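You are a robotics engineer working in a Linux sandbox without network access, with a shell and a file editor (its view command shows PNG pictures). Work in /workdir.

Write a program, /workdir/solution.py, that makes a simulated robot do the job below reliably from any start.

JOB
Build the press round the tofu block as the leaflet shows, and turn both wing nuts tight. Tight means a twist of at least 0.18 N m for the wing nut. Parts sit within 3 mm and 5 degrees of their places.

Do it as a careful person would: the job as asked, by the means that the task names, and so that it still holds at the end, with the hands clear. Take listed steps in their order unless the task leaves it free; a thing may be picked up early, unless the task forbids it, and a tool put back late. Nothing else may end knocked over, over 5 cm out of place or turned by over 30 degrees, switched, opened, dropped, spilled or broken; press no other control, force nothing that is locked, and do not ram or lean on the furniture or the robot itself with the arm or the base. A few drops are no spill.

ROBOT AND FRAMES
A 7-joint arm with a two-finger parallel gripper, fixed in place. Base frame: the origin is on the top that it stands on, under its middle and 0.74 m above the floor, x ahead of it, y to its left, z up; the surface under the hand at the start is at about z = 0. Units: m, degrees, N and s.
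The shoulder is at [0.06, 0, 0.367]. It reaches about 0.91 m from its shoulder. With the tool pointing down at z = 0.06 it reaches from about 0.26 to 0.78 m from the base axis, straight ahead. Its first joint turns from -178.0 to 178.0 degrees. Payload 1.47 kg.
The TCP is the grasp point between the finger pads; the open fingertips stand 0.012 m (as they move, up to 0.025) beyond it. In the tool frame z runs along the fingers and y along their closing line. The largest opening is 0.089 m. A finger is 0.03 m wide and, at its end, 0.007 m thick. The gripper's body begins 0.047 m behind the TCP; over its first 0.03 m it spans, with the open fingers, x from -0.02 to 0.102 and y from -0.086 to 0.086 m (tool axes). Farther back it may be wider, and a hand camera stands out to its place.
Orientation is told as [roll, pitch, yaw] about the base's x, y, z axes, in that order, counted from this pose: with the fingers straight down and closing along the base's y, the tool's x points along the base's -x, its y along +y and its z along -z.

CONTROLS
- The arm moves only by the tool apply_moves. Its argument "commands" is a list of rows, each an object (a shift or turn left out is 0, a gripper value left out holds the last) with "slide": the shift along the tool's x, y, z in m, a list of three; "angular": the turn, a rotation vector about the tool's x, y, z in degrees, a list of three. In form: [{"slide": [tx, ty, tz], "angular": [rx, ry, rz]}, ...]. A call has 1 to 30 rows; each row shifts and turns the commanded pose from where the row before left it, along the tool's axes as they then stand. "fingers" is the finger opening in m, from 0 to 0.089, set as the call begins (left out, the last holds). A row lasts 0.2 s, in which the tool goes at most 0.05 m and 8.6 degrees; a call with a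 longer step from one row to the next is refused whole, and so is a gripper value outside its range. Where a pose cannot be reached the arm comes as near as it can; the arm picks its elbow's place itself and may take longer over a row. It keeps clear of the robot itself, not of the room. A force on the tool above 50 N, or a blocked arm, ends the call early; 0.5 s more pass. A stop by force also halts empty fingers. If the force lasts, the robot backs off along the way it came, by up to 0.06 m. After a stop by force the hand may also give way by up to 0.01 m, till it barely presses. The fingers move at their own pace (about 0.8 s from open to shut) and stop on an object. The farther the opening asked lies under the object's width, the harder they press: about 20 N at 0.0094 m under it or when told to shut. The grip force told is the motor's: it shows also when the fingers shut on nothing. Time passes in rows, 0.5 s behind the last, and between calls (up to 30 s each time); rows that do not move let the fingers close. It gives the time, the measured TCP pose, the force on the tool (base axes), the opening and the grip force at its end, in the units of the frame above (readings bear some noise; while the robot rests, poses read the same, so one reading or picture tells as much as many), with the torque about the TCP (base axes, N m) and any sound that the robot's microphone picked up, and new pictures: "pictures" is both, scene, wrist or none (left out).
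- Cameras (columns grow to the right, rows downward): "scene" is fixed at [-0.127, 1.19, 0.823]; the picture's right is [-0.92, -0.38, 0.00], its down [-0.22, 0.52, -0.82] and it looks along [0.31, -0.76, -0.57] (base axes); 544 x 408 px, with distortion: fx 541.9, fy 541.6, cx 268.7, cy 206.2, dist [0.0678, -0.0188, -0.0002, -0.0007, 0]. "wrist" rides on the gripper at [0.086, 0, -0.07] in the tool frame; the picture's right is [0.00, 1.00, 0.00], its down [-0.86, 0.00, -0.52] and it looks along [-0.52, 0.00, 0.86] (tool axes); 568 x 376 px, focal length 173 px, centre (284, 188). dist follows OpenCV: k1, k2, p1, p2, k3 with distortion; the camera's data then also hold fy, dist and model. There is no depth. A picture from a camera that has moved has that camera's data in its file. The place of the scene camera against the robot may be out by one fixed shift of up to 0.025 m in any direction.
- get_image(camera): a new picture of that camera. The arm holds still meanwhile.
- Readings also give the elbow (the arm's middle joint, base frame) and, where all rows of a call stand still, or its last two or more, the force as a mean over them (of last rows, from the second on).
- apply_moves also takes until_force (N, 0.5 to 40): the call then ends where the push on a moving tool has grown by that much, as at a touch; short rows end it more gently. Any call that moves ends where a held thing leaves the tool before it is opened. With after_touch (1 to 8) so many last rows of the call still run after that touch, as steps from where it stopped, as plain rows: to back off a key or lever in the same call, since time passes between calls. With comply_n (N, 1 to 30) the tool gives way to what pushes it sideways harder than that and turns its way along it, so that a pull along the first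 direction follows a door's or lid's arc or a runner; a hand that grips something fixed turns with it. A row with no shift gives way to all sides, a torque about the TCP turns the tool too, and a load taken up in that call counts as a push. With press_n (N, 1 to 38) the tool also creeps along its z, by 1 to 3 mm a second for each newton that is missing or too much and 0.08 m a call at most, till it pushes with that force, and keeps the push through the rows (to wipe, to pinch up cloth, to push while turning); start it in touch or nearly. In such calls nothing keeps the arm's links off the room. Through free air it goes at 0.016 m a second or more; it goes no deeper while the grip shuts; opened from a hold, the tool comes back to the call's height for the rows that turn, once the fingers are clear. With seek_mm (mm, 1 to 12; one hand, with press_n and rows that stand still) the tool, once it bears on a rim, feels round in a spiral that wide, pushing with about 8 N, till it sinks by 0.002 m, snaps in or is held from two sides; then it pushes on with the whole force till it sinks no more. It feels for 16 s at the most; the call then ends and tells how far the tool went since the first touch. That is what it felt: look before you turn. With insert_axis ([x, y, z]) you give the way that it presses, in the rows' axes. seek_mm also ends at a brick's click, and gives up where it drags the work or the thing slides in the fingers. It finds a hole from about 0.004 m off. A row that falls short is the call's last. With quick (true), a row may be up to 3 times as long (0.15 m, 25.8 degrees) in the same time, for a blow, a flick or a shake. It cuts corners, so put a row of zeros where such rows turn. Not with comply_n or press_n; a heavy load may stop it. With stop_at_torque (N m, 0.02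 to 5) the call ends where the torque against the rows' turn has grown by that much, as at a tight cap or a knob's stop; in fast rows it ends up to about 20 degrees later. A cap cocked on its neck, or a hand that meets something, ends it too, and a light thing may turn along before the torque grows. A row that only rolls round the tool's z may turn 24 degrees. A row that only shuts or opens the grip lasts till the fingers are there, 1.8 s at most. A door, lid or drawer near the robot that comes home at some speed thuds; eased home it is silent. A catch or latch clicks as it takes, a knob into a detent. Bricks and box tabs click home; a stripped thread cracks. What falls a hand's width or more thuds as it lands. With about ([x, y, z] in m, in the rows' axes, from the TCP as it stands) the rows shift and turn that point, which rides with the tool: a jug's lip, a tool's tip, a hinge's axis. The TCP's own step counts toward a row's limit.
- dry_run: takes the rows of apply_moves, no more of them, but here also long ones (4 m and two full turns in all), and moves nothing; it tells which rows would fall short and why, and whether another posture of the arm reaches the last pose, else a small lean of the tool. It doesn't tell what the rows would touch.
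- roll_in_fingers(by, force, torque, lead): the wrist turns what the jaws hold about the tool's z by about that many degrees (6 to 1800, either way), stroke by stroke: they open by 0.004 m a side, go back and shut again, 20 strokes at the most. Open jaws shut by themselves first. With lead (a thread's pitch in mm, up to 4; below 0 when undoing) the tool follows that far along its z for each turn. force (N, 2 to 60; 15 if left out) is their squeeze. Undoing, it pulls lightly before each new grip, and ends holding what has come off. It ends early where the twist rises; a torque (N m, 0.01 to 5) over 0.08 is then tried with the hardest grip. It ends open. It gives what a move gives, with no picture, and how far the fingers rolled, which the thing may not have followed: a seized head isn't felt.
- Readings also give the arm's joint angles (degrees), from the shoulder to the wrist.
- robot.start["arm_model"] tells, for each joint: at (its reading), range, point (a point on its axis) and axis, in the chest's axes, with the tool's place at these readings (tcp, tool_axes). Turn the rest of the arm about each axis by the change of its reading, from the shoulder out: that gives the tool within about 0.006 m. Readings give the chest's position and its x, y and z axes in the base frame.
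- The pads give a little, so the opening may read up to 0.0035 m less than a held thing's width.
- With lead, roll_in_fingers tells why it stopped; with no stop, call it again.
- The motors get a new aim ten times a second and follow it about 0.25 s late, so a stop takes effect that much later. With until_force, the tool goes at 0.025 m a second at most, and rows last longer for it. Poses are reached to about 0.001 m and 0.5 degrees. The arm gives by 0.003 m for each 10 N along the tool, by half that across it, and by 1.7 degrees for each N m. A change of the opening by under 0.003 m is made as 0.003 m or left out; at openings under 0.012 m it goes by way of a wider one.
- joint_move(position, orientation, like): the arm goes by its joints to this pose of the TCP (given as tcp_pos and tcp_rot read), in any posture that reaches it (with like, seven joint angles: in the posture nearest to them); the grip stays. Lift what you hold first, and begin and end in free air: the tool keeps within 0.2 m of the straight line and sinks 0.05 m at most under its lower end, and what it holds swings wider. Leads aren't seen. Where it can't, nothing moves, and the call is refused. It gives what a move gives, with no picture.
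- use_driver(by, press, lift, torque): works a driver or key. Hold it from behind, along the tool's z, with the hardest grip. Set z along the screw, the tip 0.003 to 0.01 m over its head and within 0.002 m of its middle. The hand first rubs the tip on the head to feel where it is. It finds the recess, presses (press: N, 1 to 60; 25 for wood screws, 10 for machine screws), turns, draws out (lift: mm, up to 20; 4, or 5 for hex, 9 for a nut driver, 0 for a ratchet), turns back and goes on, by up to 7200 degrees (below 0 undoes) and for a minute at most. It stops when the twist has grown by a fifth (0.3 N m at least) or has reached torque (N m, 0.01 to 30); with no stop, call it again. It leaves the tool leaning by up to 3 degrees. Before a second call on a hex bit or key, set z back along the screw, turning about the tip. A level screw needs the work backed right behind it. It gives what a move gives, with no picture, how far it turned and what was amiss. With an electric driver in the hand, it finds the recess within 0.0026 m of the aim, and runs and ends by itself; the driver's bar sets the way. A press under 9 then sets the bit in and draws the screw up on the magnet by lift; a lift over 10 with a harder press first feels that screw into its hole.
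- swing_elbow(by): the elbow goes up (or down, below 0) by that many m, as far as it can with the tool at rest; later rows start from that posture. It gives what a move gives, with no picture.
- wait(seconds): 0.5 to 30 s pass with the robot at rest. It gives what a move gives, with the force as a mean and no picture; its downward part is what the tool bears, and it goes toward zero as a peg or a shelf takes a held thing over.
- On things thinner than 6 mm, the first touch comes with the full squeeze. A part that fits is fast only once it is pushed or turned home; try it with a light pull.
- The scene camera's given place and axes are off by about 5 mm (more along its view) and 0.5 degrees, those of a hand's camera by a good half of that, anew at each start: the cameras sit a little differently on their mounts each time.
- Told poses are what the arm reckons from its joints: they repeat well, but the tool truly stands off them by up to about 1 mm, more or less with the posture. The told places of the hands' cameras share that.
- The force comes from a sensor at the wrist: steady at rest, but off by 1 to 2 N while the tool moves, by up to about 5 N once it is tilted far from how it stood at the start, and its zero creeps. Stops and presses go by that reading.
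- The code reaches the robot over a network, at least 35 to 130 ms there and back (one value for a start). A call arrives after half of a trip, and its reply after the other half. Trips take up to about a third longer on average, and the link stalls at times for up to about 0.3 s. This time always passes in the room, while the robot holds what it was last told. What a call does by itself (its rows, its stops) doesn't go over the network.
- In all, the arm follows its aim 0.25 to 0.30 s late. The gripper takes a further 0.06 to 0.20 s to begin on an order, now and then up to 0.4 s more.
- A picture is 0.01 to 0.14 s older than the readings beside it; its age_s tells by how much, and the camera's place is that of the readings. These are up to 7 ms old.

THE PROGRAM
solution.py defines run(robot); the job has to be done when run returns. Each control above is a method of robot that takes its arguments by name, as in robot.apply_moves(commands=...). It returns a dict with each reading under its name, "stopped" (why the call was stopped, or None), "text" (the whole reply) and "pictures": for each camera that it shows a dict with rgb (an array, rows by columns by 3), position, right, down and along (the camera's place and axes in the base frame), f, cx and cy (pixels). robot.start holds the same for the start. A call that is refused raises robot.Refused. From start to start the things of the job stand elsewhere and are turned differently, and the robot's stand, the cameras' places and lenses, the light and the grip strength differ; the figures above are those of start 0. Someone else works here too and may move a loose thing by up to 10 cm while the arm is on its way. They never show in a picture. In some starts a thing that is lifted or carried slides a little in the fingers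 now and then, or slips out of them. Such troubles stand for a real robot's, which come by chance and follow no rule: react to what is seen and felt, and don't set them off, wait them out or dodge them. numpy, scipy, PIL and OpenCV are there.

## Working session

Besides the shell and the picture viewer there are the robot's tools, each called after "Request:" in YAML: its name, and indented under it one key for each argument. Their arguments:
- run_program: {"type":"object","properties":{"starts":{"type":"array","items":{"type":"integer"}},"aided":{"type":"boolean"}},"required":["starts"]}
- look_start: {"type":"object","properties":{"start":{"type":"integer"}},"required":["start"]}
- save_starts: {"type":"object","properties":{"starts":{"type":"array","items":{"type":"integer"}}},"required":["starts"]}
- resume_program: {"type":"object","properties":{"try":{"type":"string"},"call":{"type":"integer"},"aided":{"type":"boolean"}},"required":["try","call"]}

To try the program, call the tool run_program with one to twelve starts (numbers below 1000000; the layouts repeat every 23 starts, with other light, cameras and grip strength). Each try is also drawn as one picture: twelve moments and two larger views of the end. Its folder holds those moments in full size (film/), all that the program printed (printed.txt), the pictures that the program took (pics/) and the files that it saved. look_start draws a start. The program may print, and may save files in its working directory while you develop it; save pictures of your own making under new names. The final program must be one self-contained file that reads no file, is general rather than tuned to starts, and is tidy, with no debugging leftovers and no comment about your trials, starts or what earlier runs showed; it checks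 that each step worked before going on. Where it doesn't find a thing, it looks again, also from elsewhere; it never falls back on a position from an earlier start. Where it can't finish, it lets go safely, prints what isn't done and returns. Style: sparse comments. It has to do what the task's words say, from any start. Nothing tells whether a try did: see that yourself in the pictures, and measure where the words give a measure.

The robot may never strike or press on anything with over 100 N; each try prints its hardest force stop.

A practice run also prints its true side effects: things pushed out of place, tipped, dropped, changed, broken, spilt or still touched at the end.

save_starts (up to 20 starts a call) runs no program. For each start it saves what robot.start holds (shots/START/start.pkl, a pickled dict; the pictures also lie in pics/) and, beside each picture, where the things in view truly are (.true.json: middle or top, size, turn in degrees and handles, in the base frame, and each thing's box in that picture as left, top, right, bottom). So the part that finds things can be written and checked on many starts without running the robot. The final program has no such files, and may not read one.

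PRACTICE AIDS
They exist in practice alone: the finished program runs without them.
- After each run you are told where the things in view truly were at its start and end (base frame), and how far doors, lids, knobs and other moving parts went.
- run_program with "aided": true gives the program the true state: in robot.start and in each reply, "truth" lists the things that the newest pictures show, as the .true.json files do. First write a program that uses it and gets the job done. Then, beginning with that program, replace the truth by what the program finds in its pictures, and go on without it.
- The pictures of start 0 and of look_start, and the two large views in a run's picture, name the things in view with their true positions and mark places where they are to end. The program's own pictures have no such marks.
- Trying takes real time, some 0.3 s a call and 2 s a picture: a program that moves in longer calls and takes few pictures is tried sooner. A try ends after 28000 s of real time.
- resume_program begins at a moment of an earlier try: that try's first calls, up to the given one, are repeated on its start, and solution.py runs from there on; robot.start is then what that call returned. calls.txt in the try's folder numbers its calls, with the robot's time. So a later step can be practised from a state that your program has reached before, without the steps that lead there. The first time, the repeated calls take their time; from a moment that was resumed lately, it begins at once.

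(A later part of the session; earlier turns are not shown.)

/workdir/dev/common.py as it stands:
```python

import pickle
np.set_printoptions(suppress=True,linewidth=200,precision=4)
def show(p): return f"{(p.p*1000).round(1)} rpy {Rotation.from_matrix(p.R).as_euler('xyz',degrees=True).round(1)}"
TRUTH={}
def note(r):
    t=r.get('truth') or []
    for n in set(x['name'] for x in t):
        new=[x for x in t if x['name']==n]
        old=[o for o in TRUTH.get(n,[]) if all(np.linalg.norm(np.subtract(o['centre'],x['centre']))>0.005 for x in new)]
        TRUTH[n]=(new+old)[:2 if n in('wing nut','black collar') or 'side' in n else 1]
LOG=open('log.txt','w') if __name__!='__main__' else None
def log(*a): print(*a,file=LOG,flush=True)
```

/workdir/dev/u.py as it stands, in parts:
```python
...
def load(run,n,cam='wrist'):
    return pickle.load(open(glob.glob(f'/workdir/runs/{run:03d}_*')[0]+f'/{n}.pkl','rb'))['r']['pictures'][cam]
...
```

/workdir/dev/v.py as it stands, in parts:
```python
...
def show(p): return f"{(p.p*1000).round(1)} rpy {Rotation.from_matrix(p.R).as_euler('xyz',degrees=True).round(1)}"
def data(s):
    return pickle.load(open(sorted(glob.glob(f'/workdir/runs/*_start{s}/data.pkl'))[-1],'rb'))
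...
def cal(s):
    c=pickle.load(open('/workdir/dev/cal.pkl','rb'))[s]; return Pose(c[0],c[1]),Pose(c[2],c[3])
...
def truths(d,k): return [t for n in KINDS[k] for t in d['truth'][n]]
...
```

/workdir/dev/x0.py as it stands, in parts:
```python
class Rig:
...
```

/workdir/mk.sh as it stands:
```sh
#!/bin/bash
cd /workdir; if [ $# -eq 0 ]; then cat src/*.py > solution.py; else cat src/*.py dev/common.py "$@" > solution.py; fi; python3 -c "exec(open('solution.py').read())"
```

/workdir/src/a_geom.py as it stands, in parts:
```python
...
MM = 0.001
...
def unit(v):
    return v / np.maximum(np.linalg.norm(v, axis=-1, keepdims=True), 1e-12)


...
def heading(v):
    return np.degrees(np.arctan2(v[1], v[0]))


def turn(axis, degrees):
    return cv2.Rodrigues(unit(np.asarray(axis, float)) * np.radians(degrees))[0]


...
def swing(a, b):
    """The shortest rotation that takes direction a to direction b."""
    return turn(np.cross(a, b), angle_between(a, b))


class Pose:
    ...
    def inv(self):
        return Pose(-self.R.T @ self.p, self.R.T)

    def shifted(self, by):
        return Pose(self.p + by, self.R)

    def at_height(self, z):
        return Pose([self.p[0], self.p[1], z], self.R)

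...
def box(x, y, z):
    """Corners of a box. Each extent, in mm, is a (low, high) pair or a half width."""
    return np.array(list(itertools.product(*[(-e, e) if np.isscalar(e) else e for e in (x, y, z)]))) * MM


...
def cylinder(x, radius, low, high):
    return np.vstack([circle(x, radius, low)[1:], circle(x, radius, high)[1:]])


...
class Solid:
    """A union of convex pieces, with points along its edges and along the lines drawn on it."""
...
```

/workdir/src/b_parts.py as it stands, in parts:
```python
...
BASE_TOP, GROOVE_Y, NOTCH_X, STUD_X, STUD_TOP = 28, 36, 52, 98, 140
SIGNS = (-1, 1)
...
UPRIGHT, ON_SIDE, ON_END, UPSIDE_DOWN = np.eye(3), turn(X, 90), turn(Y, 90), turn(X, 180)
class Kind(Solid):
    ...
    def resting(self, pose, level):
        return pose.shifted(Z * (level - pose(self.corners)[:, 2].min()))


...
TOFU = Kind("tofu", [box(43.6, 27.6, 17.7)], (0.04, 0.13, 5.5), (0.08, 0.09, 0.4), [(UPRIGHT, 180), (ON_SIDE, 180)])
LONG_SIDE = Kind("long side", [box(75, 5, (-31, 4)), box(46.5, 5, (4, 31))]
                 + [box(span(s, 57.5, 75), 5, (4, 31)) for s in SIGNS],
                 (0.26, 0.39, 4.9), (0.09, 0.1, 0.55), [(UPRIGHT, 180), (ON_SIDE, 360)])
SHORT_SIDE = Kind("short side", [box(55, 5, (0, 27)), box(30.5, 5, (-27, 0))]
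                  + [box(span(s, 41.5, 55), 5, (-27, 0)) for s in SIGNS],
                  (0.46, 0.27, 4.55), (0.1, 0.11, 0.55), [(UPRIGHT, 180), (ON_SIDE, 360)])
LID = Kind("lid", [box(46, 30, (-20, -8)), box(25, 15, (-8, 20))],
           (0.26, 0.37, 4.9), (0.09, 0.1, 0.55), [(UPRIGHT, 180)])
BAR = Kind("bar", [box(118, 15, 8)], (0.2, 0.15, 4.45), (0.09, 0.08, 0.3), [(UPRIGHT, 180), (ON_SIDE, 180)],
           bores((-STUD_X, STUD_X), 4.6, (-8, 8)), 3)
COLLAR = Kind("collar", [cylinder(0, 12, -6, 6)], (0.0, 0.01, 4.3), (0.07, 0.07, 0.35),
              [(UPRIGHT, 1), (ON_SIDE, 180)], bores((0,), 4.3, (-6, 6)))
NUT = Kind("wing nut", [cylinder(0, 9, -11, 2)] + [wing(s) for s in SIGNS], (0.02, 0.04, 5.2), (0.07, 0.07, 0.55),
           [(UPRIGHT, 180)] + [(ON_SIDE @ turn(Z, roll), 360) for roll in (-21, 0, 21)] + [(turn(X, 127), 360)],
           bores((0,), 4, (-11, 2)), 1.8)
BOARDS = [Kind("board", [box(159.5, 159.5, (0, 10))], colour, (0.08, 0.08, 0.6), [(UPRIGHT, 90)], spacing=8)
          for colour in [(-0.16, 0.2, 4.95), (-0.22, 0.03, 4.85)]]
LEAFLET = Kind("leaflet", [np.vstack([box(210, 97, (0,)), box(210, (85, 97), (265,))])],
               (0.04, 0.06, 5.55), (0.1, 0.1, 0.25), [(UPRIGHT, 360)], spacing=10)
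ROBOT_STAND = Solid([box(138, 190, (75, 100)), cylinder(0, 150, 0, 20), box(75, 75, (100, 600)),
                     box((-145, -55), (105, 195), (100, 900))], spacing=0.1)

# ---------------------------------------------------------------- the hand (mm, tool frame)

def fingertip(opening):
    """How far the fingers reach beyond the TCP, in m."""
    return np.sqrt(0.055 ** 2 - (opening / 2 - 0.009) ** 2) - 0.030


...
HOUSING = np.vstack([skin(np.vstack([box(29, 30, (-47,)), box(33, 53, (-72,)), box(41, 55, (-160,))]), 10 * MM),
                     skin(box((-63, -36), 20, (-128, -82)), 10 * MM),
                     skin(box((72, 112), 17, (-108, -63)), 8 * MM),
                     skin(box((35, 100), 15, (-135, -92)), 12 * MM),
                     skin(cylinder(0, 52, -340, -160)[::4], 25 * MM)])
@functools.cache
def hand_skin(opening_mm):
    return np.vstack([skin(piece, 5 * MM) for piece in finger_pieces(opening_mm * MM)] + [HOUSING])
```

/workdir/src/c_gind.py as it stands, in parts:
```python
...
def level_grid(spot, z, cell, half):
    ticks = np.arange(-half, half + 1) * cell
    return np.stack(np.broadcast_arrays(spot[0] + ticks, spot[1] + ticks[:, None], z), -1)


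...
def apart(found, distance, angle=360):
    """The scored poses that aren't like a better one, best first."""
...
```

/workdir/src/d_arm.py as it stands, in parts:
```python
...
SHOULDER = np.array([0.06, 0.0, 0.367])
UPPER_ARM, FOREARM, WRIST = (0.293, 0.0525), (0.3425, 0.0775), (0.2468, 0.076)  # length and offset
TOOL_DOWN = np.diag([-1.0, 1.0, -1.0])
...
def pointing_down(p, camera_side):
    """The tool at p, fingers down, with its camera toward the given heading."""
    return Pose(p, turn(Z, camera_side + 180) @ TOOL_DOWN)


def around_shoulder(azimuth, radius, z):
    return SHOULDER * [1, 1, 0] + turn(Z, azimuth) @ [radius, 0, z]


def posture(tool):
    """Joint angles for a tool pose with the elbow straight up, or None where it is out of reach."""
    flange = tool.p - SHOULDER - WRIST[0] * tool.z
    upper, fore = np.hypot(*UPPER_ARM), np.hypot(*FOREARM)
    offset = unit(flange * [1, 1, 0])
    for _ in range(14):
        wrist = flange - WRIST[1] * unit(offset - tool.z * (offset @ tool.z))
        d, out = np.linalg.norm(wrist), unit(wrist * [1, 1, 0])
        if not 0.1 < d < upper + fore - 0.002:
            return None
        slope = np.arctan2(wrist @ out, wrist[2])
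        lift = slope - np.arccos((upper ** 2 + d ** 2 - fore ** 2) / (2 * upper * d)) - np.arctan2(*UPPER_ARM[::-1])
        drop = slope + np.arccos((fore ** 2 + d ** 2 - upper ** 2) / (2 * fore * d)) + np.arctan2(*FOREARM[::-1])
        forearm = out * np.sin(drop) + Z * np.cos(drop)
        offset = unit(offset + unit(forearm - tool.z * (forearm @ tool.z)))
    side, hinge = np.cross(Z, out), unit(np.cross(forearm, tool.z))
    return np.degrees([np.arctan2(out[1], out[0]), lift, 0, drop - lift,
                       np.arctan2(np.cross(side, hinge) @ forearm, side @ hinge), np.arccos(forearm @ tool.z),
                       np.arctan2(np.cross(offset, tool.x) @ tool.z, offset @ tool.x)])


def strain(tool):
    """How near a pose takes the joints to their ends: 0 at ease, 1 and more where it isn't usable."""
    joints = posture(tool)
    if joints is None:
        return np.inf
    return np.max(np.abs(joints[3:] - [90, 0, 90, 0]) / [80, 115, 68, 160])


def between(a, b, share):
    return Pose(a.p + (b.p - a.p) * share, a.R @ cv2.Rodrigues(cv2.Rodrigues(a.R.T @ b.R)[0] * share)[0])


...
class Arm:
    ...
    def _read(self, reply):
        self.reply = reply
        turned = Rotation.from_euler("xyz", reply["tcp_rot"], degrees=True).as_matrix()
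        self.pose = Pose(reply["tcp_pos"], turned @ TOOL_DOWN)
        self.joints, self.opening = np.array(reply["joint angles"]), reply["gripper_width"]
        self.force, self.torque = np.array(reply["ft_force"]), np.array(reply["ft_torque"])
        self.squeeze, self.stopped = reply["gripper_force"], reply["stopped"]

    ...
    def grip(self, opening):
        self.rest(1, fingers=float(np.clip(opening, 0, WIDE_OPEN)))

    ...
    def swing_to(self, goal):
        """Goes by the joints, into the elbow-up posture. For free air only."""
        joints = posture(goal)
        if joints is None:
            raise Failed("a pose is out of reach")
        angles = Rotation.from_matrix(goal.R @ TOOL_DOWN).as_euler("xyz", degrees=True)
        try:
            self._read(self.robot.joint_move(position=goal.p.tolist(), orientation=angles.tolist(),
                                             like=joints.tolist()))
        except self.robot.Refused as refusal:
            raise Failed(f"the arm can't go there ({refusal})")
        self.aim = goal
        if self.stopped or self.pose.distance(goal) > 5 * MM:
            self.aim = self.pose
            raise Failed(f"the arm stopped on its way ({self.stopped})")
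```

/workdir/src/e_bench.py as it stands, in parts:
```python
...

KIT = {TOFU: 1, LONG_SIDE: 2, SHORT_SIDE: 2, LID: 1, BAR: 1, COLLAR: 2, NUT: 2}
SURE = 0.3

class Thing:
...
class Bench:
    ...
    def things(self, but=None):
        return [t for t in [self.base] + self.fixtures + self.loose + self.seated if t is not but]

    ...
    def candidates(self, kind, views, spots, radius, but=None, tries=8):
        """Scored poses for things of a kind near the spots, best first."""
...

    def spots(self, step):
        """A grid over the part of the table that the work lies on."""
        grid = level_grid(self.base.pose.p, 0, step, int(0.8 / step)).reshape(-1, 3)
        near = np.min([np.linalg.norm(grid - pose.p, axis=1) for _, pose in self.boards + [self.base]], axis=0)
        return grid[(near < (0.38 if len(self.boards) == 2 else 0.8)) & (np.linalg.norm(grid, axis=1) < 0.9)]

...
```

View /workdir/tmp/a.png

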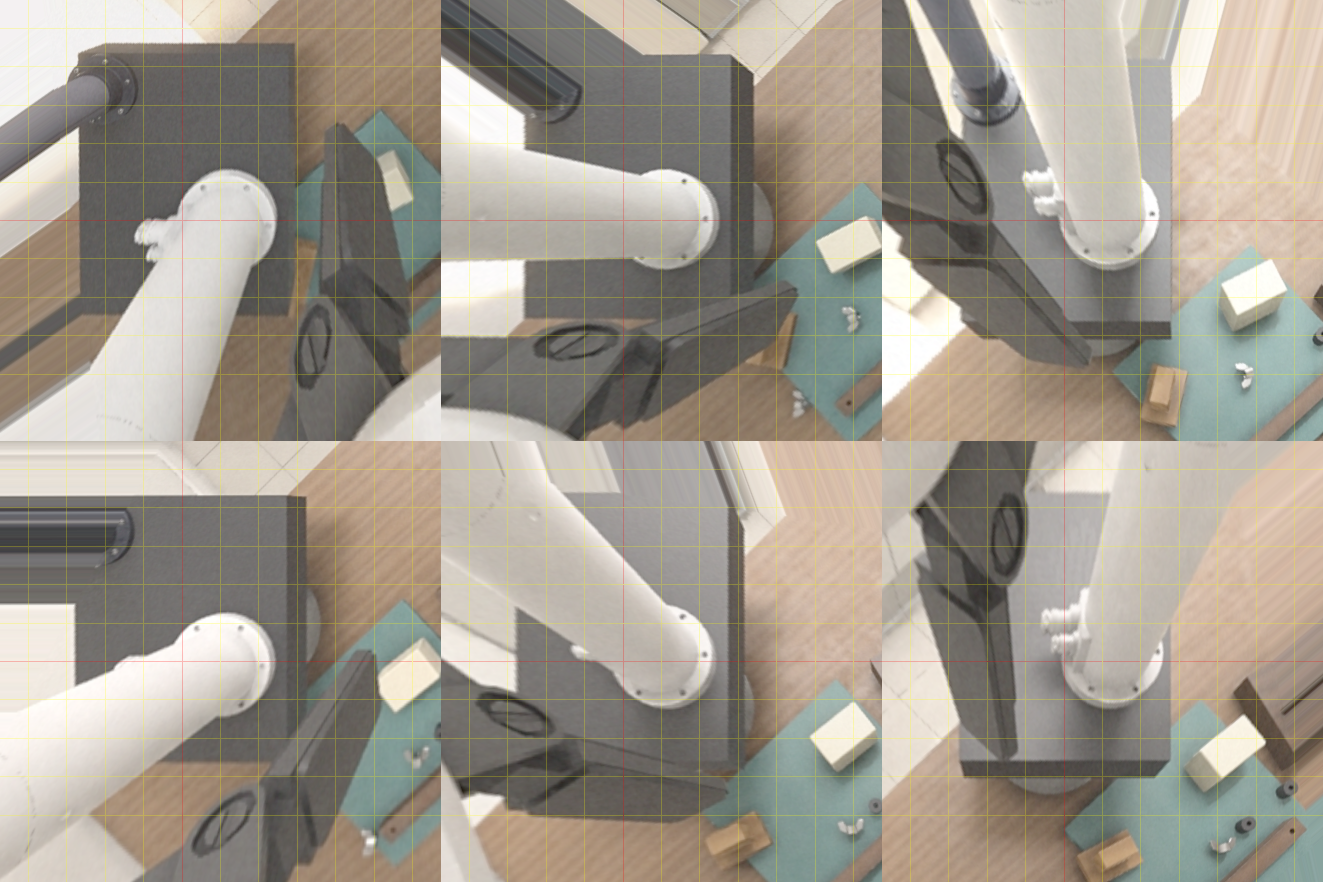

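```bash
cd /workdir && python3 - <<'E'
s=open('src/b_parts.py').read()
a=s.index('ROBOT_STAND'); b=s.index('\n\n',a)
s=s[:a]+'''ROBOT_STAND = Solid([box(137, (-130, 215), (75, 100)), cylinder(0, 128, 0, 75), box((10, 110), 50, (100, 430)),
                     box((-135, -75), (140, 200), (100, 900))], spacing=0.1)'''+s[b:]
open('src/b_parts.py','w').write(s)
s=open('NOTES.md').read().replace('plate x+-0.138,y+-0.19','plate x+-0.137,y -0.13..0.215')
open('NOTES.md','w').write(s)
s=open('src/e_bench.py').read()
a=s.index('    def spots(')
s=s[:a]+'''    def missing(self, kind):
        return KIT[kind] - sum(thing.kind is kind for thing in self.loose + self.seated)

    def take_stock(self, views):
        """Looks for the parts that aren't accounted for: on the boards first, then farther round them."""
        grid = level_grid(self.base.pose.p, 0, 0.12, 7).reshape(-1, 3)
        distance = np.min([np.linalg.norm(grid - pose.p, axis=1) for _, pose in self.boards + [self.base]], axis=0)
        for reach, sure in (0.22, 0.5), (0.4, 0.4):
            for kind in filter(self.missing, KIT):
                found = self.candidates(kind, views, grid[distance < reach], 0.06, tries=14 * self.missing(kind))
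                self.loose += [Thing(kind, pose) for score, pose in found[:self.missing(kind)] if score > sure]
'''
open('src/e_bench.py','w').write(s)
E
cat > src/f_plan.py <<'E'


# ---------------------------------------------------------------- choosing grasps

class Room:
    """The things on the bench as upright blocks, to keep the hand clear of them."""

    def __init__(self, bench, but=None):
        self.bench, self.blocks = bench, []
        self.slopes = [thing for thing in bench.fixtures if thing.kind is LEAFLET]
        for kind, pose in bench.things(but):
            for piece in [] if kind is LEAFLET else [kind.corners] if kind is NUT else kind.pieces:
                middle, size, yaw = cv2.minAreaRect(np.float32(pose(piece)[:, :2]))
                top = Pose([*middle, pose(piece)[:, 2].max()], turn(Z, yaw))
                self.blocks.append((top.inv(), np.array([*size, 0]) / 2))

    def gap(self, points, enough=0.015):
        """The least distance of the points from any thing, up to enough."""
        low, high = points.min(0), points.max(0)
        for frame, half in self.blocks:
            if np.linalg.norm(frame((low + high) / 2)[:2]) < np.linalg.norm((high - low)[:2]) / 2 + half.sum() + enough:
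                local = frame(points[points[:, 2] < enough - frame.p[2]])
                local[:, :2] = np.abs(local[:, :2])
                enough = np.linalg.norm(np.maximum(local - half, 0), axis=1).min(initial=enough)
        return min([enough] + [kind.distance(pose.inv()(points)).min() - 5 * MM for kind, pose in self.slopes])

    def cost(self, tool, *openings):
        """How awkward a pose of the hand is; infinite where it can't be taken."""
        effort = strain(tool)
        wrist_out, tool_out = (np.linalg.norm((p - SHOULDER)[:2]) for p in (tool.p - 0.33 * tool.z, tool.p))
        if effort >= 1 or wrist_out > max(0.52, tool_out + 0.13):
            return np.inf
        points = tool(np.vstack([finger_skin(round(opening / MM)) for opening in openings] + [HOUSING]))
        low = points[points[:, 2] < 0.012]
        gap = self.gap(points)
        if gap < 1.5 * MM or np.any(low[:, 2] < self.bench.floor(low) - 0.5 * MM):
            return np.inf
        return 2 * effort ** 6 + (6 * MM / gap) ** 1.5


class Grasp:
    """A pose of the tool on a part, in the part's frame. fits: the part can go into the press held so."""

    def __init__(self, tool, width, play, cost, fits=True):
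        self.tool, self.width, self.opening, self.cost, self.fits = tool, width * MM, (width + play) * MM, cost, fits


def pinch(point, camera_side, width, depth, pitch=0, lean=0):
    """The tool with its fingertips depth mm beyond a point, at an opening of width mm."""
    R = pointing_down(point, camera_side).R @ turn(X, lean) @ turn(Y, pitch)
    return Pose(point - R[:, 2] * (fingertip(width * MM) - depth * MM), R)


def upright_grasps(kind):
    def family(width, play, depths, pitches=(0,), shifts=(0,), leans=(0,), sides=(0, 180), extra=0.0):
        for side, depth, pitch, shift, lean in itertools.product(sides, depths, pitches, shifts, leans):
            cost = extra + (pitch / 25) ** 2 + abs(shift) / 25 + abs(lean) / 5 + (depths[0] - depth) / 8
            point = kind.high * Z + turn(Z, side) @ X * shift * MM
            yield Grasp(pinch(point, side, width, depth, pitch, lean), width, play, cost, fits=lean == 0)

    if kind is TOFU:
        return [*family(54, 14, (28, 20), (0, -10, 10, -20, 20, 30), (0, -10, 10)),
                *family(54, 10, (18, 13), (0, -15, 15), leans=(-6, 6, -12, 12, -18, 18))]
    if kind is LONG_SIDE:
        return [*family(10, 12, (14,), (0, -12, 12), (0, -15, 15))]
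    if kind is SHORT_SIDE:
        return [*family(10, 10, (10,), (-20, 20, -26, 26), (0, -4, 4, -8, 8))]
    if kind is LID:
        return [*family(30, 14, (18, 13), (0, -15, 15, -30, 30)),
                *family(50, 14, (18, 13), (0, -15, 15, -30, 30), sides=(90, 270), extra=0.5)]
    if kind is BAR:
        return [*family(30, 14, (13, 10), (0, -10, 10), (0, -15, 15, -30, 30))]
    if kind is COLLAR:
        return [*family(24, 12, (10,), shifts=(0, -7, 7), sides=range(0, 360, 15))]
    return [*family(42, 12, (13,), shifts=(0, -8, 8))]


def lying_grasps(kind, pose):
    """Grasps from straight above on a part that has to be stood up first."""
    corners = pose(kind.corners)
    floor, top = corners[:, 2].min(), corners[:, 2].max()
    if kind in (NUT, COLLAR):
        point, reach = (pose(10 * MM * Z), floor) if kind is NUT else (pose.p, floor + 5 * MM)
        ways = [(heading(pose.z) + side, point + unit(pose.z * [1, 1, 0]) * shift * MM, 1.5 * (shift < 0))
                for side in (0, 180) for shift in (6, -6)]
    else:
        reach = max(floor + 2 * MM, top - 0.4 * (top - floor) - 4 * MM)
        ways = [(heading(pose.x) + side, pose.p, 0) for side in (0, 180)]
    for side, point, cost in ways:
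        width = np.ptp(corners @ turn(Z, side)[:, 1]) / MM
        yield Grasp(pose.inv() @ pinch([*point[:2], reach], side, width, 0), width, 12, cost, fits=False)


LEVEL = 30
GRASPS = {kind: upright_grasps(kind) for kind in KIT}
RIGHTS_ITSELF = {NUT: 32, COLLAR: 40, TOFU: 48, BAR: 50}  # the tilt from which it falls upright


def right_way_up(kind, pose):
    return pose @ Pose(R=UPSIDE_DOWN) if kind in (TOFU, BAR, COLLAR) and pose.z[2] < 0 else pose


def best_seat(room, kind, grasp, seats):
    """The cost and the pose of the easiest of the seats for a part held so."""
    if not grasp.fits:
        return np.inf, None
    turns = range(0, 360, 15 if kind in (COLLAR, NUT) else 180)
    poses = [seat @ Pose(R=turn(Z, yaw)) for seat in seats for yaw in turns]
    costs = [room.cost(room.bench.base.pose @ pose @ grasp.tool, grasp.opening) for pose in poses]
    return min(costs), poses[np.argmin(costs)]


class Planner:
    """Finds how to take a part so that it gets to one of its seats, if need be by way of a stop on the bench."""
    STOP = 8

    def __init__(self, bench, thing, seats):
        self.bench, self.kind, self.room = bench, thing.kind, Room(bench, thing)
        self.seat_cost = functools.cache(lambda grasp: best_seat(self.room, self.kind, grasp, seats)[0])

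    @functools.cached_property
    def spots(self):
        """Level, empty places on the boards at an easy reach."""
        grid = np.vstack([pose(level_grid(0 * X, 0.01, 0.025, 4).reshape(-1, 3)) for _, pose in self.bench.boards])
        around = box(1, 1, (0,)) / MM * (0.7 * self.kind.radius + 0.01)
        scored = []
        for spot in grid:
            gap = self.room.gap(spot[None], 0.15) - self.kind.radius
            if gap > 0.01 and np.ptp(self.bench.floor(spot + around)) == 0:
                scored.append((gap - abs(np.linalg.norm((spot - SHOULDER)[:2]) - 0.36) / 2, Pose(spot)))
        return [pose.p for _, pose in itertools.islice(apart(scored, 0.06), 3)]

    def grasps(self, pose, ahead=1):
        """The grasps that serve for the part at a pose, with their costs, best first."""
        found, bound = [], np.inf
        for grasp in sorted(GRASPS[self.kind] if pose.tilt < LEVEL else lying_grasps(self.kind, pose),
                            key=lambda g: g.cost):
            if grasp.cost > bound:
                break
            cost = grasp.cost + self.room.cost(pose @ grasp.tool, grasp.width, grasp.opening)
            if cost < bound:
                if pose.tilt < LEVEL:
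                    cost += min(self.seat_cost(grasp), self.STOP)
                else:
                    cost += self.STOP * (1 if self.kind is not NUT or grasp.tool.x[2] > 0 else 2)
                found.append((cost, grasp))
                bound = min(bound, cost + 99 * ahead)
        return sorted(found, key=lambda item: item[0])

    def stop(self, grasp, pose):
        """Where and how to put down a part that was taken at a pose, to take it anew."""
        limit = RIGHTS_ITSELF.get(self.kind, 0)
        tilts = [0] if pose.tilt < LEVEL else [*np.unique(np.linspace(0, limit, 9))]
        ways = [(tilt / 10, turn(np.cross(pose.z, Z), pose.tilt - tilt) @ pose.R, swing(pose.z, Z) @ pose.R)
                for tilt in tilts] + [(self.STOP, pose.R, pose.R)] * int(pose.tilt > LEVEL)
        options = []
        for spot, yaw, (cost, put, rest) in itertools.product(self.spots, range(0, 360, 15), ways):
            put, rest = (self.kind.resting(Pose(spot, turn(Z, yaw) @ R), spot[2]) for R in (put, rest))
            options.append((cost + self.room.cost(put.shifted(MM * Z) @ grasp.tool, grasp.opening), put, rest))
        best, chosen = np.inf, None
        for cost, put, rest in sorted(options, key=lambda option: option[0])[:30]:
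            if cost < best:
                cost += min([c for c, _ in self.grasps(rest, 0)], default=np.inf)
                best, chosen = min((best, chosen), (cost, (put, rest)), key=lambda item: item[0])
        return chosen
E
cd dev; sed -i 's/^def hand_skin(opening_mm):/def finger_skin(opening_mm):/; s/finger_pieces(opening_mm \* MM)\] + \[HOUSING\])/finger_pieces(opening_mm * MM)])/' ../src/b_parts.py
cat >> ../src/e_bench.py <<'E'
E
python3 - <<'E'
s=open('/workdir/src/e_bench.py').read()
s=s.replace('''KIT = {TOFU: 1, LONG_SIDE: 2, SHORT_SIDE: 2, LID: 1, BAR: 1, COLLAR: 2, NUT: 2}
''','')
s=s.replace("KIT[kind] - sum","len(SEATS[kind]) - sum").replace("filter(self.missing, KIT)","filter(self.missing, SEATS)")
open('/workdir/src/e_bench.py','w').write(s)
s=open('/workdir/src/f_plan.py').read().replace("for kind in KIT}","for kind in SEATS}")
open('/workdir/src/f_plan.py','w').write(s)
s=open('/workdir/src/b_parts.py').read()
s=s.replace('''

# ---------------------------------------------------------------- the hand''','''

def seat(x, y, z, yaw=0):
    return Pose(np.array([x, y, z]) * MM, turn(Z, yaw))


# The parts' places on the base, in the leaflet's order.
SEATS = {TOFU: [seat(0, 0, 46)],
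         LONG_SIDE: [seat(0, s * GROOVE_Y, 51) for s in SIGNS],
         SHORT_SIDE: [seat(s * NOTCH_X, 0, 55, 90) for s in SIGNS],
         LID: [seat(0, 0, 84)],
         BAR: [seat(0, 0, 112)],
         COLLAR: [seat(s * STUD_X, 0, 126) for s in SIGNS],
         NUT: [seat(s * STUD_X, 0, 143) for s in SIGNS]}


# ---------------------------------------------------------------- the hand''')
open('/workdir/src/b_parts.py','w').write(s)
E
cat > t12.py <<'E'
from v import *
import time
def bench_of(s):
    d=data(s); b=Bench(cal(s)[0]); flat=lambda t:Pose([*t['centre'][:2],0],turn(Z,t['yaw']))
    b.boards=[Thing(k,flat(truths(d,k)[0])) for k in BOARDS]; b.fixtures.append(Thing(LEAFLET,flat(truths(d,LEAFLET)[0])))
    for k in SEATS:
        for t in truths(d,k):
            R=turn(Z,t['yaw'])@(ON_SIDE@turn(Z,21) if t['tilt']>45 else UPRIGHT); b.loose.append(Thing(k,Pose(t['centre'],R)))
    return b
if __name__=='__main__':
  for s in map(int,sys.argv[1:]):
    b=bench_of(s); o=f'{s}'; t0=time.time()
    for k in SEATS:
        seats=list(SEATS[k]); o+=' |'+k.name[:3]
        for th in [t for t in b.loose if t.kind is k]:
            pl=Planner(b,th,seats); o+=' '
            for i in range(4):
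                G=pl.grasps(th.pose,0)
                if not G: o+='NOGRASP'; break
                c,g=G[0]; o+=f'{c:.1f}'
                if pl.seat_cost(g)<pl.STOP: break
                st=pl.stop(g,th.pose)
                if not st: o+='NOSTOP'; break
                o+=f'>{st[0].tilt:.0f}>'; th.pose=st[1]
            S=best_seat(pl.room,k,g,seats)[1] or seats[0]
            seats=[x for x in seats if x.distance(S)>0.01]; b.loose.remove(th); b.seated.append(Thing(k,b.base.pose@S))
    print(o,f'{time.time()-t0:.0f}s',flush=True)
E
export OMP_NUM_THREADS=1 OPENBLAS_NUM_THREADS=1; (python3 t12.py $(seq 0 11) > ../tmp/o1 & python3 t12.py $(seq 12 22) > ../tmp/o2; wait); cat ../tmp/o1 ../tmp/o2
```

```text
0 |tof 13.9>0>9.2>0>9.1>0>9.1>0> |lon 8.6NOSTOP 8.6>0>8.5>0>8.5>0>8.5>0> |sho 3.6 4.1 |lid 3.5 |bar 3.5 |col NOGRASP NOGRASP |win NOGRASP NOGRASP 21s
1 |tof NOGRASP |lon 8.6NOSTOP 8.5>0>8.4>0>8.4>0>8.4>0> |sho 3.3 3.4 |lid 3.7 |bar NOGRASP |col NOGRASP NOGRASP |win NOGRASP NOGRASP 4s
2 |tof 11.2>0>10.8>0>10.8>0>10.8>0> |lon 3.2 3.8 |sho 5.4 4.3 |lid 4.5 |bar NOGRASP |col NOGRASP NOGRASP |win NOGRASP NOGRASP 3s
3 |tof 11.1>0>10.7>0>10.7>0>10.7>0> |lon 4.5 8.3>0>8.3>0>8.3>0>8.3>0> |sho NOGRASP 4.5 |lid 3.9 |bar 3.5 |col NOGRASP NOGRASP |win NOGRASP NOGRASP 6s
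4 |tof 13.9>0>3.8 |lon 4.2 8.5>0>8.5>0>8.5>0>8.5>0> |sho 9.4>0>3.3 4.8 |lid 11.3>0>2.0 |bar 2.9 |col NOGRASP NOGRASP |win NOGRASP NOGRASP 11s
5 |tof 11.4>0>5.6 |lon 4.6 8.5>0>8.4>0>8.4>0>8.4>0> |sho 3.1 4.7 |lid 3.1 |bar NOGRASP |col NOGRASP NOGRASP |win NOGRASP NOGRASP 8s
6 |tof 13.6>0>4.2 |lon 8.5NOSTOP 8.5>0>8.4>0>8.4>0>8.4>0> |sho NOGRASP 5.0 |lid 11.0>0>2.0 |bar NOGRASP |col NOGRASP NOGRASP |win NOGRASP NOGRASP 8s
7 |tof 5.0 |lon NOGRASP NOGRASP |sho 4.4 4.2 |lid 2.1 |bar 1.8 |col NOGRASP NOGRASP |win 9.6NOSTOP NOGRASP 2s
8 |tof 14.1>0>3.8 |lon 4.2 8.5>0>8.3>0>8.3>0>8.3>0> |sho 3.4 5.1 |lid 3.5 |bar NOGRASP |col NOGRASP NOGRASP |win NOGRASP NOGRASP 6s
9 |tof 11.9>0>9.2>0>9.2>0>9.2>0> |lon 8.5NOSTOP 8.4>0>8.4>0>8.4>0>8.4>0> |sho NOGRASP 4.9 |lid 3.8 |bar 3.3 |col NOGRASP NOGRASP |win NOGRASP NOGRASP 6s
10 |tof 13.5>0>10.2>0>10.1>0>10.1>0> |lon 8.5NOSTOP 8.5>0>8.5>0>8.5>0>8.5>0> |sho 3.6 3.9 |lid 3.2 |bar NOGRASP |col NOGRASP NOGRASP |win NOGRASP NOGRASP 10s
11 |tof 13.5>0>3.6 |lon 4.3 8.5>0>8.3>0>8.3>0>8.3>0> |sho 9.2>0>3.3 5.0 |lid 10.8>0>2.0 |bar NOGRASP |col NOGRASP NOGRASP |win NOGRASP NOGRASP 9s
12 |tof 13.8>0>9.6>0>9.6>0>9.6>0> |lon 3.9 8.3>0>8.3>0>8.3>0>8.3>0> |sho 5.5 4.3 |lid 3.7 |bar NOGRASP |col NOGRASP NOGRASP |win NOGRASP NOGRASP 7s
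13 |tof NOGRASP |lon 4.1 8.4>0>8.3>0>8.3>0>8.3>0> |sho NOGRASP 4.6 |lid 10.2>0>2.0 |bar 3.4 |col NOGRASP NOGRASP |win NOGRASP NOGRASP 5s
14 |tof 11.2>0>5.6 |lon 8.5NOSTOP 8.5NOSTOP |sho 3.5 5.2 |lid 3.1 |bar 2.5 |col NOGRASP NOGRASP |win NOGRASP NOGRASP 4s
15 |tof 12.7>0>6.4 |lon 3.6 8.3>0>8.3>0>8.3>0>8.3>0> |sho 4.6 3.8 |lid 3.8 |bar 1.9 |col NOGRASP NOGRASP |win NOGRASP NOGRASP 6s
16 |tof 11.9>0>4.2 |lon 8.5NOSTOP 8.5>0>8.3>0>8.3>0>8.3>0> |sho 9.2>0>3.3 5.1 |lid 3.5 |bar NOGRASP |col NOGRASP NOGRASP |win NOGRASP NOGRASP 7s
17 |tof NOGRASP |lon 8.5NOSTOP 8.5>0>8.5>0>8.5>0>8.5>0> |sho 3.4 5.3 |lid 3.4 |bar NOGRASP |col NOGRASP NOGRASP |win NOGRASP NOGRASP 4s
18 |tof 14.0>0>3.7 |lon 4.2 8.5>0>8.3>0>8.3>0>8.3>0> |sho NOGRASP 5.0 |lid 10.3>0>2.0 |bar NOGRASP |col NOGRASP NOGRASP |win NOGRASP NOGRASP 8s
19 |tof 12.6>0>10.8>0>10.8>0>10.8>0> |lon 4.5 8.3NOSTOP |sho 5.0 4.3 |lid 3.2 |bar NOGRASP |col NOGRASP NOGRASP |win NOGRASP NOGRASP 6s
20 |tof NOGRASP |lon 4.0 8.5>0>8.3>0>8.3>0>8.3>0> |sho 9.2>0>3.3 5.0 |lid 3.4 |bar 2.4 |col NOGRASP NOGRASP |win NOGRASP NOGRASP 5s
21 |tof 5.9 |lon 8.5NOSTOP 8.5>0>8.4>0>8.4>0>8.4>0> |sho 3.3 3.5 |lid 3.3 |bar NOGRASP |col NOGRASP NOGRASP |win NOGRASP NOGRASP 4s
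22 |tof 10.8NOSTOP |lon 3.6 4.6 |sho 4.9 4.1 |lid 3.7 |bar 4.3 |col NOGRASP NOGRASP |win NOGRASP NOGRASP 1s
```

```bash
cd /workdir/dev; cat > t13.py <<'E'
from t12 import *
b=bench_of(8)
for k in (COLLAR,BAR,NUT,LONG_SIDE):
  th=[t for t in b.loose if t.kind is k][0]; r=Room(b,th)
  for g in (GRASPS[k] if k is not NUT else list(lying_grasps(k,th.pose)))[:40:9]:
    T=th.pose@g.tool; pts=T(np.vstack([finger_skin(round(g.width/MM)),HOUSING]))
    print(k.name,show(T),strain(T).round(2),posture(T).round(),r.gap(pts),pts[:,2].min())
print([(np.round(f.inv().p,3),h.round(3)) for f,h in r.blocks][:10])
for r in (.14,.17,.2,.3): print(r,[posture(pointing_down(around_shoulder(0,r,z),0)).round()[[1,3,5]] for z in (.04,.1,.17,.25)])
print([ (j['range']) for j in pickle.load(open('../shots/0/start.pkl','rb'))['arm_model']['joints']])
E
python3 t13.py
```

```text
collar [277.   85.   36.9] rpy [180.   0. -13.] 1.26 [ 38.  22.   0. 154.   0.   4.  -9.] 0.015 0.011999999999999997
collar [277.   85.   36.9] rpy [180.   0.  32.] 1.26 [ 38.  22.   0. 154.   0.   4. -54.] 0.015 0.011999999999999997
collar [277.   85.   36.9] rpy [180.   0.  77.] 1.26 [ 38.  22.   0. 154.   0.   4. -99.] 0.006689642584493315 0.011999999999999997
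collar [277.   85.   36.9] rpy [180.   0. 122.] 1.26 [  38.   22.    0.  154.    0.    4. -144.] 0.007143474104483649 0.011999999999999997
collar [277.   85.   36.9] rpy [180.   0. 167.] 1.26 [ 38.  22.   0. 154.   0.   4. 171.] 0.015 0.011999999999999997
bar [411.  -33.   37.7] rpy [180.   0. -89.] 1.23 [ -5.  23.   0. 151.   0.   6.  84.] 0.015 0.012999999999999998
bar [411.6 -65.   37.5] rpy [180.  10. -89.] 1.09 [-10.  24.   0. 145.  39.  16.  41.] 0.009338513541838607 0.010592776545837342
bar [410.5  -3.   40.7] rpy [180.   0. -89.] 1.23 [ -0.  22.   0. 151.   0.   7.  89.] 0.015 0.016
bar [411.2 -45.5  40.4] rpy [180. -10. -89.] 1.14 [-10.  23.   0. 147. -52.  13. 130.] 0.015 0.013547199804873965
bar [411.2 -46.   37.5] rpy [180.  10.  91.] 1.14 [-10.  24.   0. 147. -53.  12. -49.] 0.015 0.010592776545837342
wing nut [449.2 -68.4  33.9] rpy [180.   0. 143.] 1.17 [ -10.   27.    0.  142.   -0.   10. -153.] 0.0 0.009973750184706393
long side [198.  561.   82.9] rpy [-180.    0.  -90.] 1.04 [ 76.  41.   0. 102.   0.  38. 166.] 0.015 0.058
long side [198.  561.   82.9] rpy [180.   0.  90.] 0.77 [ 76.  41.   0. 102.   0.  38. -14.] 0.015 0.058
[(array([0.351, 0.28 , 0.028]), array([0.12, 0.08, 0.  ])), (array([0.353, 0.378, 0.104]), array([0.007, 0.007, 0.   ])), (array([0.349, 0.182, 0.104]), array([0.007, 0.007, 0.   ])), (array([0.353, 0.378, 0.14 ]), array([0.004, 0.004, 0.   ])), (array([0.349, 0.182, 0.14 ]), array([0.004, 0.004, 0.   ])), (array([-0.   ,  0.043,  0.1  ]), array([0.172, 0.137, 0.   ])), (array([ 0.   , -0.   ,  0.075]), array([0.127, 0.127, 0.   ])), (array([0.06, 0.  , 0.43]), array([0.05, 0.05, 0.  ])), (array([-0.105,  0.17 ,  0.9  ]), array([0.03, 0.03, 0.  ])), (array([0.214, 0.039, 0.046]), array([0.028, 0.044, 0.   ]))]Traceback (most recent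 call last):
  File "/workdir/dev/t13.py", line 9, in <module>
    for r in (.14,.17,.2,.3): print(r,[posture(pointing_down(around_shoulder(0,r,z),0)).round()[[1,3,5]] for z in (.04,.1,.17,.25)])
                                       ^^^^^^^^^^^^^^^^^^^^^^^^^^^^^^^^^^^^^^^^^^^^^^^^^^^^^^
AttributeError: 'NoneType' object has no attribute 'round'
```

```bash
cd /workdir && python3 - <<'E'
import pickle
print(pickle.load(open('shots/0/start.pkl','rb'))['arm_model'])
s=open('src/d_arm.py').read()
a=s.index('def posture('); b=s.index('def between(')
s=s[:a]+'''def posture(tool):
    """Joint angles for a tool pose with the elbow straight up, or None where it is out of reach."""
    upper, fore = np.hypot(*UPPER_ARM), np.hypot(*FOREARM)
    roll = np.radians(np.arange(-180, 181, 2.0))[:, None]
    offset, hinge = tool.x * np.cos(roll) - tool.y * np.sin(roll), tool.y * np.cos(roll) + tool.x * np.sin(roll)
    wrist = tool.p - SHOULDER - WRIST[0] * tool.z - WRIST[1] * offset
    out, span = unit(wrist * [1, 1, 0]), np.linalg.norm(wrist, axis=1)
    d, slope = np.clip(span, 0.08, upper + fore - 0.002), np.arctan2((wrist * out).sum(1), wrist[:, 2])
    lift = slope - np.arccos((upper ** 2 + d ** 2 - fore ** 2) / (2 * upper * d)) - np.arctan2(*UPPER_ARM[::-1])
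    drop = slope + np.arccos((fore ** 2 + d ** 2 - upper ** 2) / (2 * fore * d)) + np.arctan2(*FOREARM[::-1])
    forearm = out * np.sin(drop)[:, None] + Z * np.cos(drop)[:, None]
    postures = []
    for i in np.flatnonzero(np.diff((forearm * hinge).sum(1) > 0) & (d == span)[1:]):
        side = np.array([-out[i, 1], out[i, 0], 0])
        twist = np.arctan2(np.cross(hinge[i], side) @ forearm[i], -side @ hinge[i])
        bend = np.arctan2(forearm[i] @ offset[i], forearm[i] @ tool.z)
        postures.append([heading(out[i]), *np.degrees([lift[i], 0, drop[i] - lift[i], twist, bend, roll[i, 0]])])
    return np.array(min(postures, key=lambda joints: abs(joints[4]))) if postures else None


def strain(tool):
    """How near a pose takes the joints to their ends: 0 at ease, 1 and more where it isn't usable."""
    joints = posture(tool)
    return np.inf if joints is None else np.max(np.abs(joints[3:] - [110, 0, 45, 0]) / [100, 130, 110, 185])


'''+s[b:]
open('src/d_arm.py','w').write(s)
E
cd dev; sed -i '$d' t13.py; python3 t13.py | cut -c1-200
```

```text
{'at': [54.16, -18.71, 7.16, 140.2, 2.62, 58.34, -120.39], 'range': [[-175.0, 175.0], [-116.0, 118.0], [-175.0, 175.0], [-3.0, 181.0], [-175.0, 175.0], [-95.0, 178.0], [-175.0, 175.0]], 'point': [[0.06, 0.0, 0.0], [0.06, 0.0, 0.0], [0.005, -0.0762, 0.2776], [0.0286, -0.0323, 0.2943], [0.1939, 0.2559, 0.1807], [0.1939, 0.2559, 0.1807], [0.2325, 0.3215, 0.0838]], 'axis': [[0.0, 0.0, 1.0], [-0.8107, 0.5855, 0.0], [-0.1878, -0.26, 0.9472], [-0.8735, 0.4852, -0.04], [0.4318, 0.7341, -0.524], [-0.8623, 0.5064, -0.001], [0.0014, 0.0004, -1.0]], 'slides': [False, False, False, False, False, False, False], 'tcp': [0.2327, 0.3215, -0.066], 'tool_axes': [[-1.0, 0.0007, -0.0014], [0.0007, 1.0, 0.0004], [0.0014, 0.0004, -1.0]]}
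collar [277.   85.   36.9] rpy [180.   0. -13.] 0.63 [ 22.  16.   0. 173.   1.  -9.  34.] 0.015 0.011999999999999997
collar [277.   85.   36.9] rpy [180.   0.  32.] 0.63 [ 22.  16.   0. 173.   2.  -9. -12.] 0.015 0.011999999999999997
collar [277.   85.   36.9] rpy [180.   0.  77.] 0.63 [ 22.  16.   0. 173.   1.  -9. -56.] 0.006689642584493315 0.011999999999999997
collar [277.   85.   36.9] rpy [180.   0. 122.] 0.63 [  22.   16.    0.  173.    2.   -9. -102.] 0.007143474104483649 0.011999999999999997
collar [277.   85.   36.9] rpy [180.   0. 167.] 0.79 [  22.   16.    0.  173.    1.   -9. -146.] 0.015 0.011999999999999997
bar [411.  -33.   37.7] rpy [180.   0. -89.] 0.44 [ -5.  23.   0. 151.   2.   6.  82.] 0.015 0.012999999999999998
bar [411.6 -65.   37.5] rpy [180.  10. -89.] 0.35 [-10.  24.   0. 145.  40.  16.  40.] 0.009338513541838607 0.010592776545837342
bar [410.5  -3.   40.7] rpy [180.   0. -89.] 0.48 [ -0.  22.   0. 151.   1.   7.  88.] 0.015 0.016
bar [411.2 -45.5  40.4] rpy [180. -10. -89.] 0.69 [-10.  23.   0. 148. -50.  12. 128.] 0.015 0.013547199804873965
bar [411.2 -46.   37.5] rpy [180.  10.  91.] 0.4 [-10.  24.   0. 147. -52.  12. -50.] 0.015 0.010592776545837342
wing nut [449.2 -68.4  33.9] rpy [180.   0. 143.] 0.83 [ -10.   27.    0.  142.    1.   10. -154.] 0.0 0.009973750184706393
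long side [198.  561.   82.9] rpy [-180.    0.  -90.] 0.9 [ 76.  41.   0. 102.   0.  38. 166.] 0.015 0.058
long side [198.  561.   82.9] rpy [180.   0.  90.] 0.08 [ 76.  41.   0. 102.   0.  38. -14.] 0.015 0.058
[(array([0.351, 0.28 , 0.028]), array([0.12, 0.08, 0.  ])), (array([0.353, 0.378, 0.104]), array([0.007, 0.007, 0.   ])), (array([0.349, 0.182, 0.104]), array([0.007, 0.007, 0.   ])), (array([0.353, 0Traceback (most recent call last):
  File "/workdir/dev/t13.py", line 9, in <module>
    for r in (.14,.17,.2,.3): print(r,[posture(pointing_down(around_shoulder(0,r,z),0)).round()[[1,3,5]] for z in (.04,.1,.17,.25)])
                                       ^^^^^^^^^^^^^^^^^^^^^^^^^^^^^^^^^^^^^^^^^^^^^^^^^^^^^^
AttributeError: 'NoneType' object has no attribute 'round'
```

```bash
cd /workdir && python3 - <<'E'
s=open('src/d_arm.py').read()
a=s.index('def posture('); b=s.index('def between(')
s=s[:a]+'''def dot(a, b):
    return (a * b).sum(-1, keepdims=True)


def posture(tool):
    """The easiest joint angles for a tool pose, and their strain: 0 at ease, 1 and more where they aren't usable."""
    def angle(a, b, axis):
        return np.arctan2(dot(np.cross(a, b), axis), dot(a, b))

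    def link_axis(link, length, offset):
        return unit(link * length + np.cross(elbow_axis, link) * offset)

    roll, branch = (column.reshape(-1, 1) for column in np.meshgrid(np.radians(np.arange(-168, 169, 3)), SIGNS))
    offset, hinge = tool.x * np.cos(roll) - tool.y * np.sin(roll), -tool.y * np.cos(roll) - tool.x * np.sin(roll)
    wrist = tool.p - SHOULDER - WRIST[0] * tool.z - WRIST[1] * offset
    upper, fore, span = np.hypot(*UPPER_ARM), np.hypot(*FOREARM), np.sqrt(dot(wrist, wrist))

    # The elbow lies on a circle round the line to the wrist, and in the plane that the wrist bends in.
    line, along_line = wrist / span, (upper ** 2 - fore ** 2 + span ** 2) / (2 * span)
    across = unit(hinge - line * dot(hinge, line))
    aside = (span - along_line) * dot(hinge, line) / np.maximum(dot(hinge, across), 1e-9)
    rest = upper ** 2 - along_line ** 2 - aside ** 2
    elbow = line * along_line + across * aside + np.cross(line, across) * branch * np.sqrt(np.abs(rest))

    elbow_axis = unit(np.cross(elbow, wrist))
    upper_axis, fore_axis = link_axis(elbow, UPPER_ARM[0], -UPPER_ARM[1]), link_axis(wrist - elbow, *FOREARM)
    side = unit(np.cross(Z, upper_axis))
    side *= np.where(dot(side, elbow_axis) < 0, -1, 1)
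    joints = np.degrees(np.hstack([angle(Y, side, Z), angle(Z, upper_axis, side), angle(side, elbow_axis, upper_axis),
                                   angle(upper_axis, fore_axis, elbow_axis) % (2 * np.pi),
                                   angle(elbow_axis, hinge, fore_axis), angle(fore_axis, tool.z, hinge), roll]))
    loads = np.hstack([(joints - [0, 0, 0, 110, 0, 42, 0]) / [172, 112, 120, 69.5, 150, 125, 170],
                       np.sqrt(np.abs(elbow_axis[:, 2:]) / 0.7)])
    strains = np.where((rest > 0) & (elbow[:, 2:] > 0.08), loads ** 8, np.inf).sum(1)
    return joints[strains.argmin()], np.abs(loads[strains.argmin()]).max() if np.isfinite(strains.min()) else np.inf


'''+s[b:]
s=s.replace('''        joints = posture(goal)
        if joints is None:''','''        joints, strain = posture(goal)
        if strain > 1.05:''')
open('src/d_arm.py','w').write(s)
s=open('src/f_plan.py').read()
s=s.replace("effort = strain(tool)","effort = posture(tool)[1]")
open('src/f_plan.py','w').write(s)
E
cd dev; cat > t13.py <<'E'
from v import *
import time
print(posture(Pose([0.2325, 0.3215, 0.3012],TOOL_DOWN)))
t=time.time()
for r in (.136,.17,.2,.3,.5,.72):
  for y in (0,90,180): print(r,y,*[f'{j.round()}{s:.2f}' for j,s in [posture(pointing_down(around_shoulder(0,r,z),y)) for z in (.05,.12,.25)]])
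print((time.time()-t)/54)
E
python3 t13.py
```

```text
(array([  91.5282,  -21.0535,  -27.2322,  140.0228,   -9.7194,   59.3165, -111.    ]), np.float64(0.6529411764705882))
0.136 0 [  29.   19.  -51.  172. -119.  -11.   99.]0.89 [ -90.  -30.   73.  170. -135.  -33.  123.]0.90 [ -72.  -52.   42.  162. -148.  -66.  129.]0.99
0.136 90 [  28.   19.  -49.  171. -122.  -10.   12.]0.88 [ -89.  -28.   72.  170. -138.  -31.   36.]0.92 [ -69.  -49.   41.  162. -150.  -64.   42.]1.00
0.136 180 [-28.  19.  49. 171. 122. -10.  78.]0.88 [ 89. -28. -72. 170. 138. -31.  54.]0.92 [ -69.  -49.   41.  162. -150.  -64.  -48.]1.00
0.17 0 [  39.   26.  -55.  165. -119.  -18.  108.]0.79 [  99.  -30.  -84.  164.  134.  -34. -126.]0.89 [ 12. -71. -12. 176. -11.  75.   9.]0.95
0.17 90 [  39.   26.  -55.  165. -119.  -18.   18.]0.79 [ -98.  -28.   84.  163. -137.  -32.   39.]0.91 [ 12. -71. -12. 176. -11.  75. -81.]0.95
0.17 180 [  39.   26.  -55.  165. -119.  -18.  -72.]0.79 [ 98. -28. -84. 163. 137. -32.  51.]0.91 [  33.  -79.  -30.  175.  -29.   83. -156.]0.93
0.2 0 [ -43.   32.   56.  158.  120.  -24. -114.]0.80 [  74.   31.  -88.  158. -133.  -36.  129.]0.89 [  9. -58.  -9. 172.  -8.  66.   6.]0.89
0.2 90 [  41.   30.  -54.  158. -123.  -22.   27.]0.82 [  74.   28.  -87.  157. -137.  -34.   42.]0.91 [ 14. -59. -14. 172. -12.  67. -81.]0.89
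0.2 180 [  41.   30.  -54.  158. -123.  -22.  -63.]0.82 [-74.  28.  87. 157. 137. -34.  48.]0.91 [  32.  -66.  -30.  171.  -27.   73. -159.]0.94
0.3 0 [-46.  20.  36. 160. -36.  10.  24.]0.72 [-36.  -4.  37. 164.   5.  20.  -3.]0.77 [ -8. -28.   8. 157.   4.  52.  -3.]0.67
0.3 90 [-46.  20.  36. 160. -36.  10. -66.]0.72 [ 36.  -4. -37. 164.  -5.  20. -87.]0.77 [ 16. -29. -16. 157.  -8.  52. -84.]0.67
0.3 180 [ -67.   29.   53.  158.  -56.   21. -144.]0.85 [  77.  -24.  -85.  162.  -38.   30. -156.]0.92 [  48.  -40.  -46.  156.  -29.   59. -159.]0.94
0.5 0 [  0.  35.  -0. 120.   0.  24.   0.]0.31 [  0.  25.  -0. 122.   0.  33.   0.]0.22 [  0.  11.  -0. 117.   0.  52.   0.]0.10
0.5 90 [-11.  36.  11. 120. -10.  25. -84.]0.49 [-17.  26.  17. 122. -10.  34. -84.]0.49 [-22.  12.  24. 117.  -5.  52. -87.]0.51
0.5 180 [ -37.   43.   37.  119.  -37.   33. -159.]0.94 [ -44.   35.   46.  121.  -31.   40. -162.]0.95 [ -62.   26.   70.  116.  -25.   57. -165.]0.97
0.72 0 [ -14.   53.   22.   89.  159.  -43. -168.]inf [ -16.   48.   25.   89.  159.  -48. -168.]inf [ -21.   40.   31.   89.  160.  -57. -168.]inf
0.72 90 [ 101.   91.  -84.  192.   96.   92. -168.]inf [ 105.  135.  -84.  195.   94.  136. -168.]inf [ 122. -163.  -62.  187.   99. -163. -168.]inf
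0.72 180 [ 153. -117.  -53.   63. -135.  106. -168.]inf [ 155. -111.  -52.   62. -132.  111. -168.]inf [ 159. -106.  -38.   66. -139.  127. -168.]inf
0.0006653379510950159
```

```bash
cd /workdir && python3 - <<'E'
s=open('src/d_arm.py').read()
s=s.replace("(rest > 0) & (elbow[:, 2:] > 0.08)","(rest > 0) & (dot(elbow_axis, np.cross(Z, wrist)) > 0)")
open('src/d_arm.py','w').write(s)
E
cat > dev/e7.py <<'E'
def run(robot):
    s=Rig(robot); a=s.a; a.grip(0.064)
    def st(tag,ok): log('  ',tag,ok,show(a.pose),a.joints.round(),np.round(a.reply['elbow'],2),a.reply['clock'],'' if ok else a.reply['text'].split('\n')[-1][:200])
    for p,side,lean,w in [([.196,0,.046],90,-12,54),([.196,0,.046],-90,12,54),([.196,.067,.072],90,0,10),([.19,-.14,.05],-94,0,30),([.12,-.19,.05],-102,0,30),([.21,-.08,.05],90,0,30),([.27,0,.022],180,0,42)]:
        G=pinch(np.array(p),side,w,14,0,lean); j,sn=posture(G); log('goal',show(G),G.z.round(2),j.round(),sn)
        az=heading(G.p-SHOULDER)
        for mode in 'ab':
          try:
            a.swing_to(pointing_down(around_shoulder(az,0.33,0.25),side)); a.grip((w+10)*MM)
            if mode=='a':
                H=G.at_height(0.2); ang=Rotation.from_matrix(H.R@TOOL_DOWN).as_euler('xyz',degrees=True)
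                a._read(robot.joint_move(position=H.p.tolist(),orientation=ang.tolist(),like=j.tolist())); a.aim=H; st('a hover',True)
            else:
                st('b hover',a.line(G.at_height(0.14)))
            st(mode+' down',a.line(G,until_force=5))
            st(mode+' up',a.line(G.at_height(0.14)))
            st(mode+' out',a.line(pointing_down(around_shoulder(az,0.3,0.22),side)))
          except (Failed,robot.Refused) as e: log('  ',mode,'FAIL',str(e)[:150])
E
./mk.sh dev/x0.py dev/e7.py
```

```text
(no output)
```

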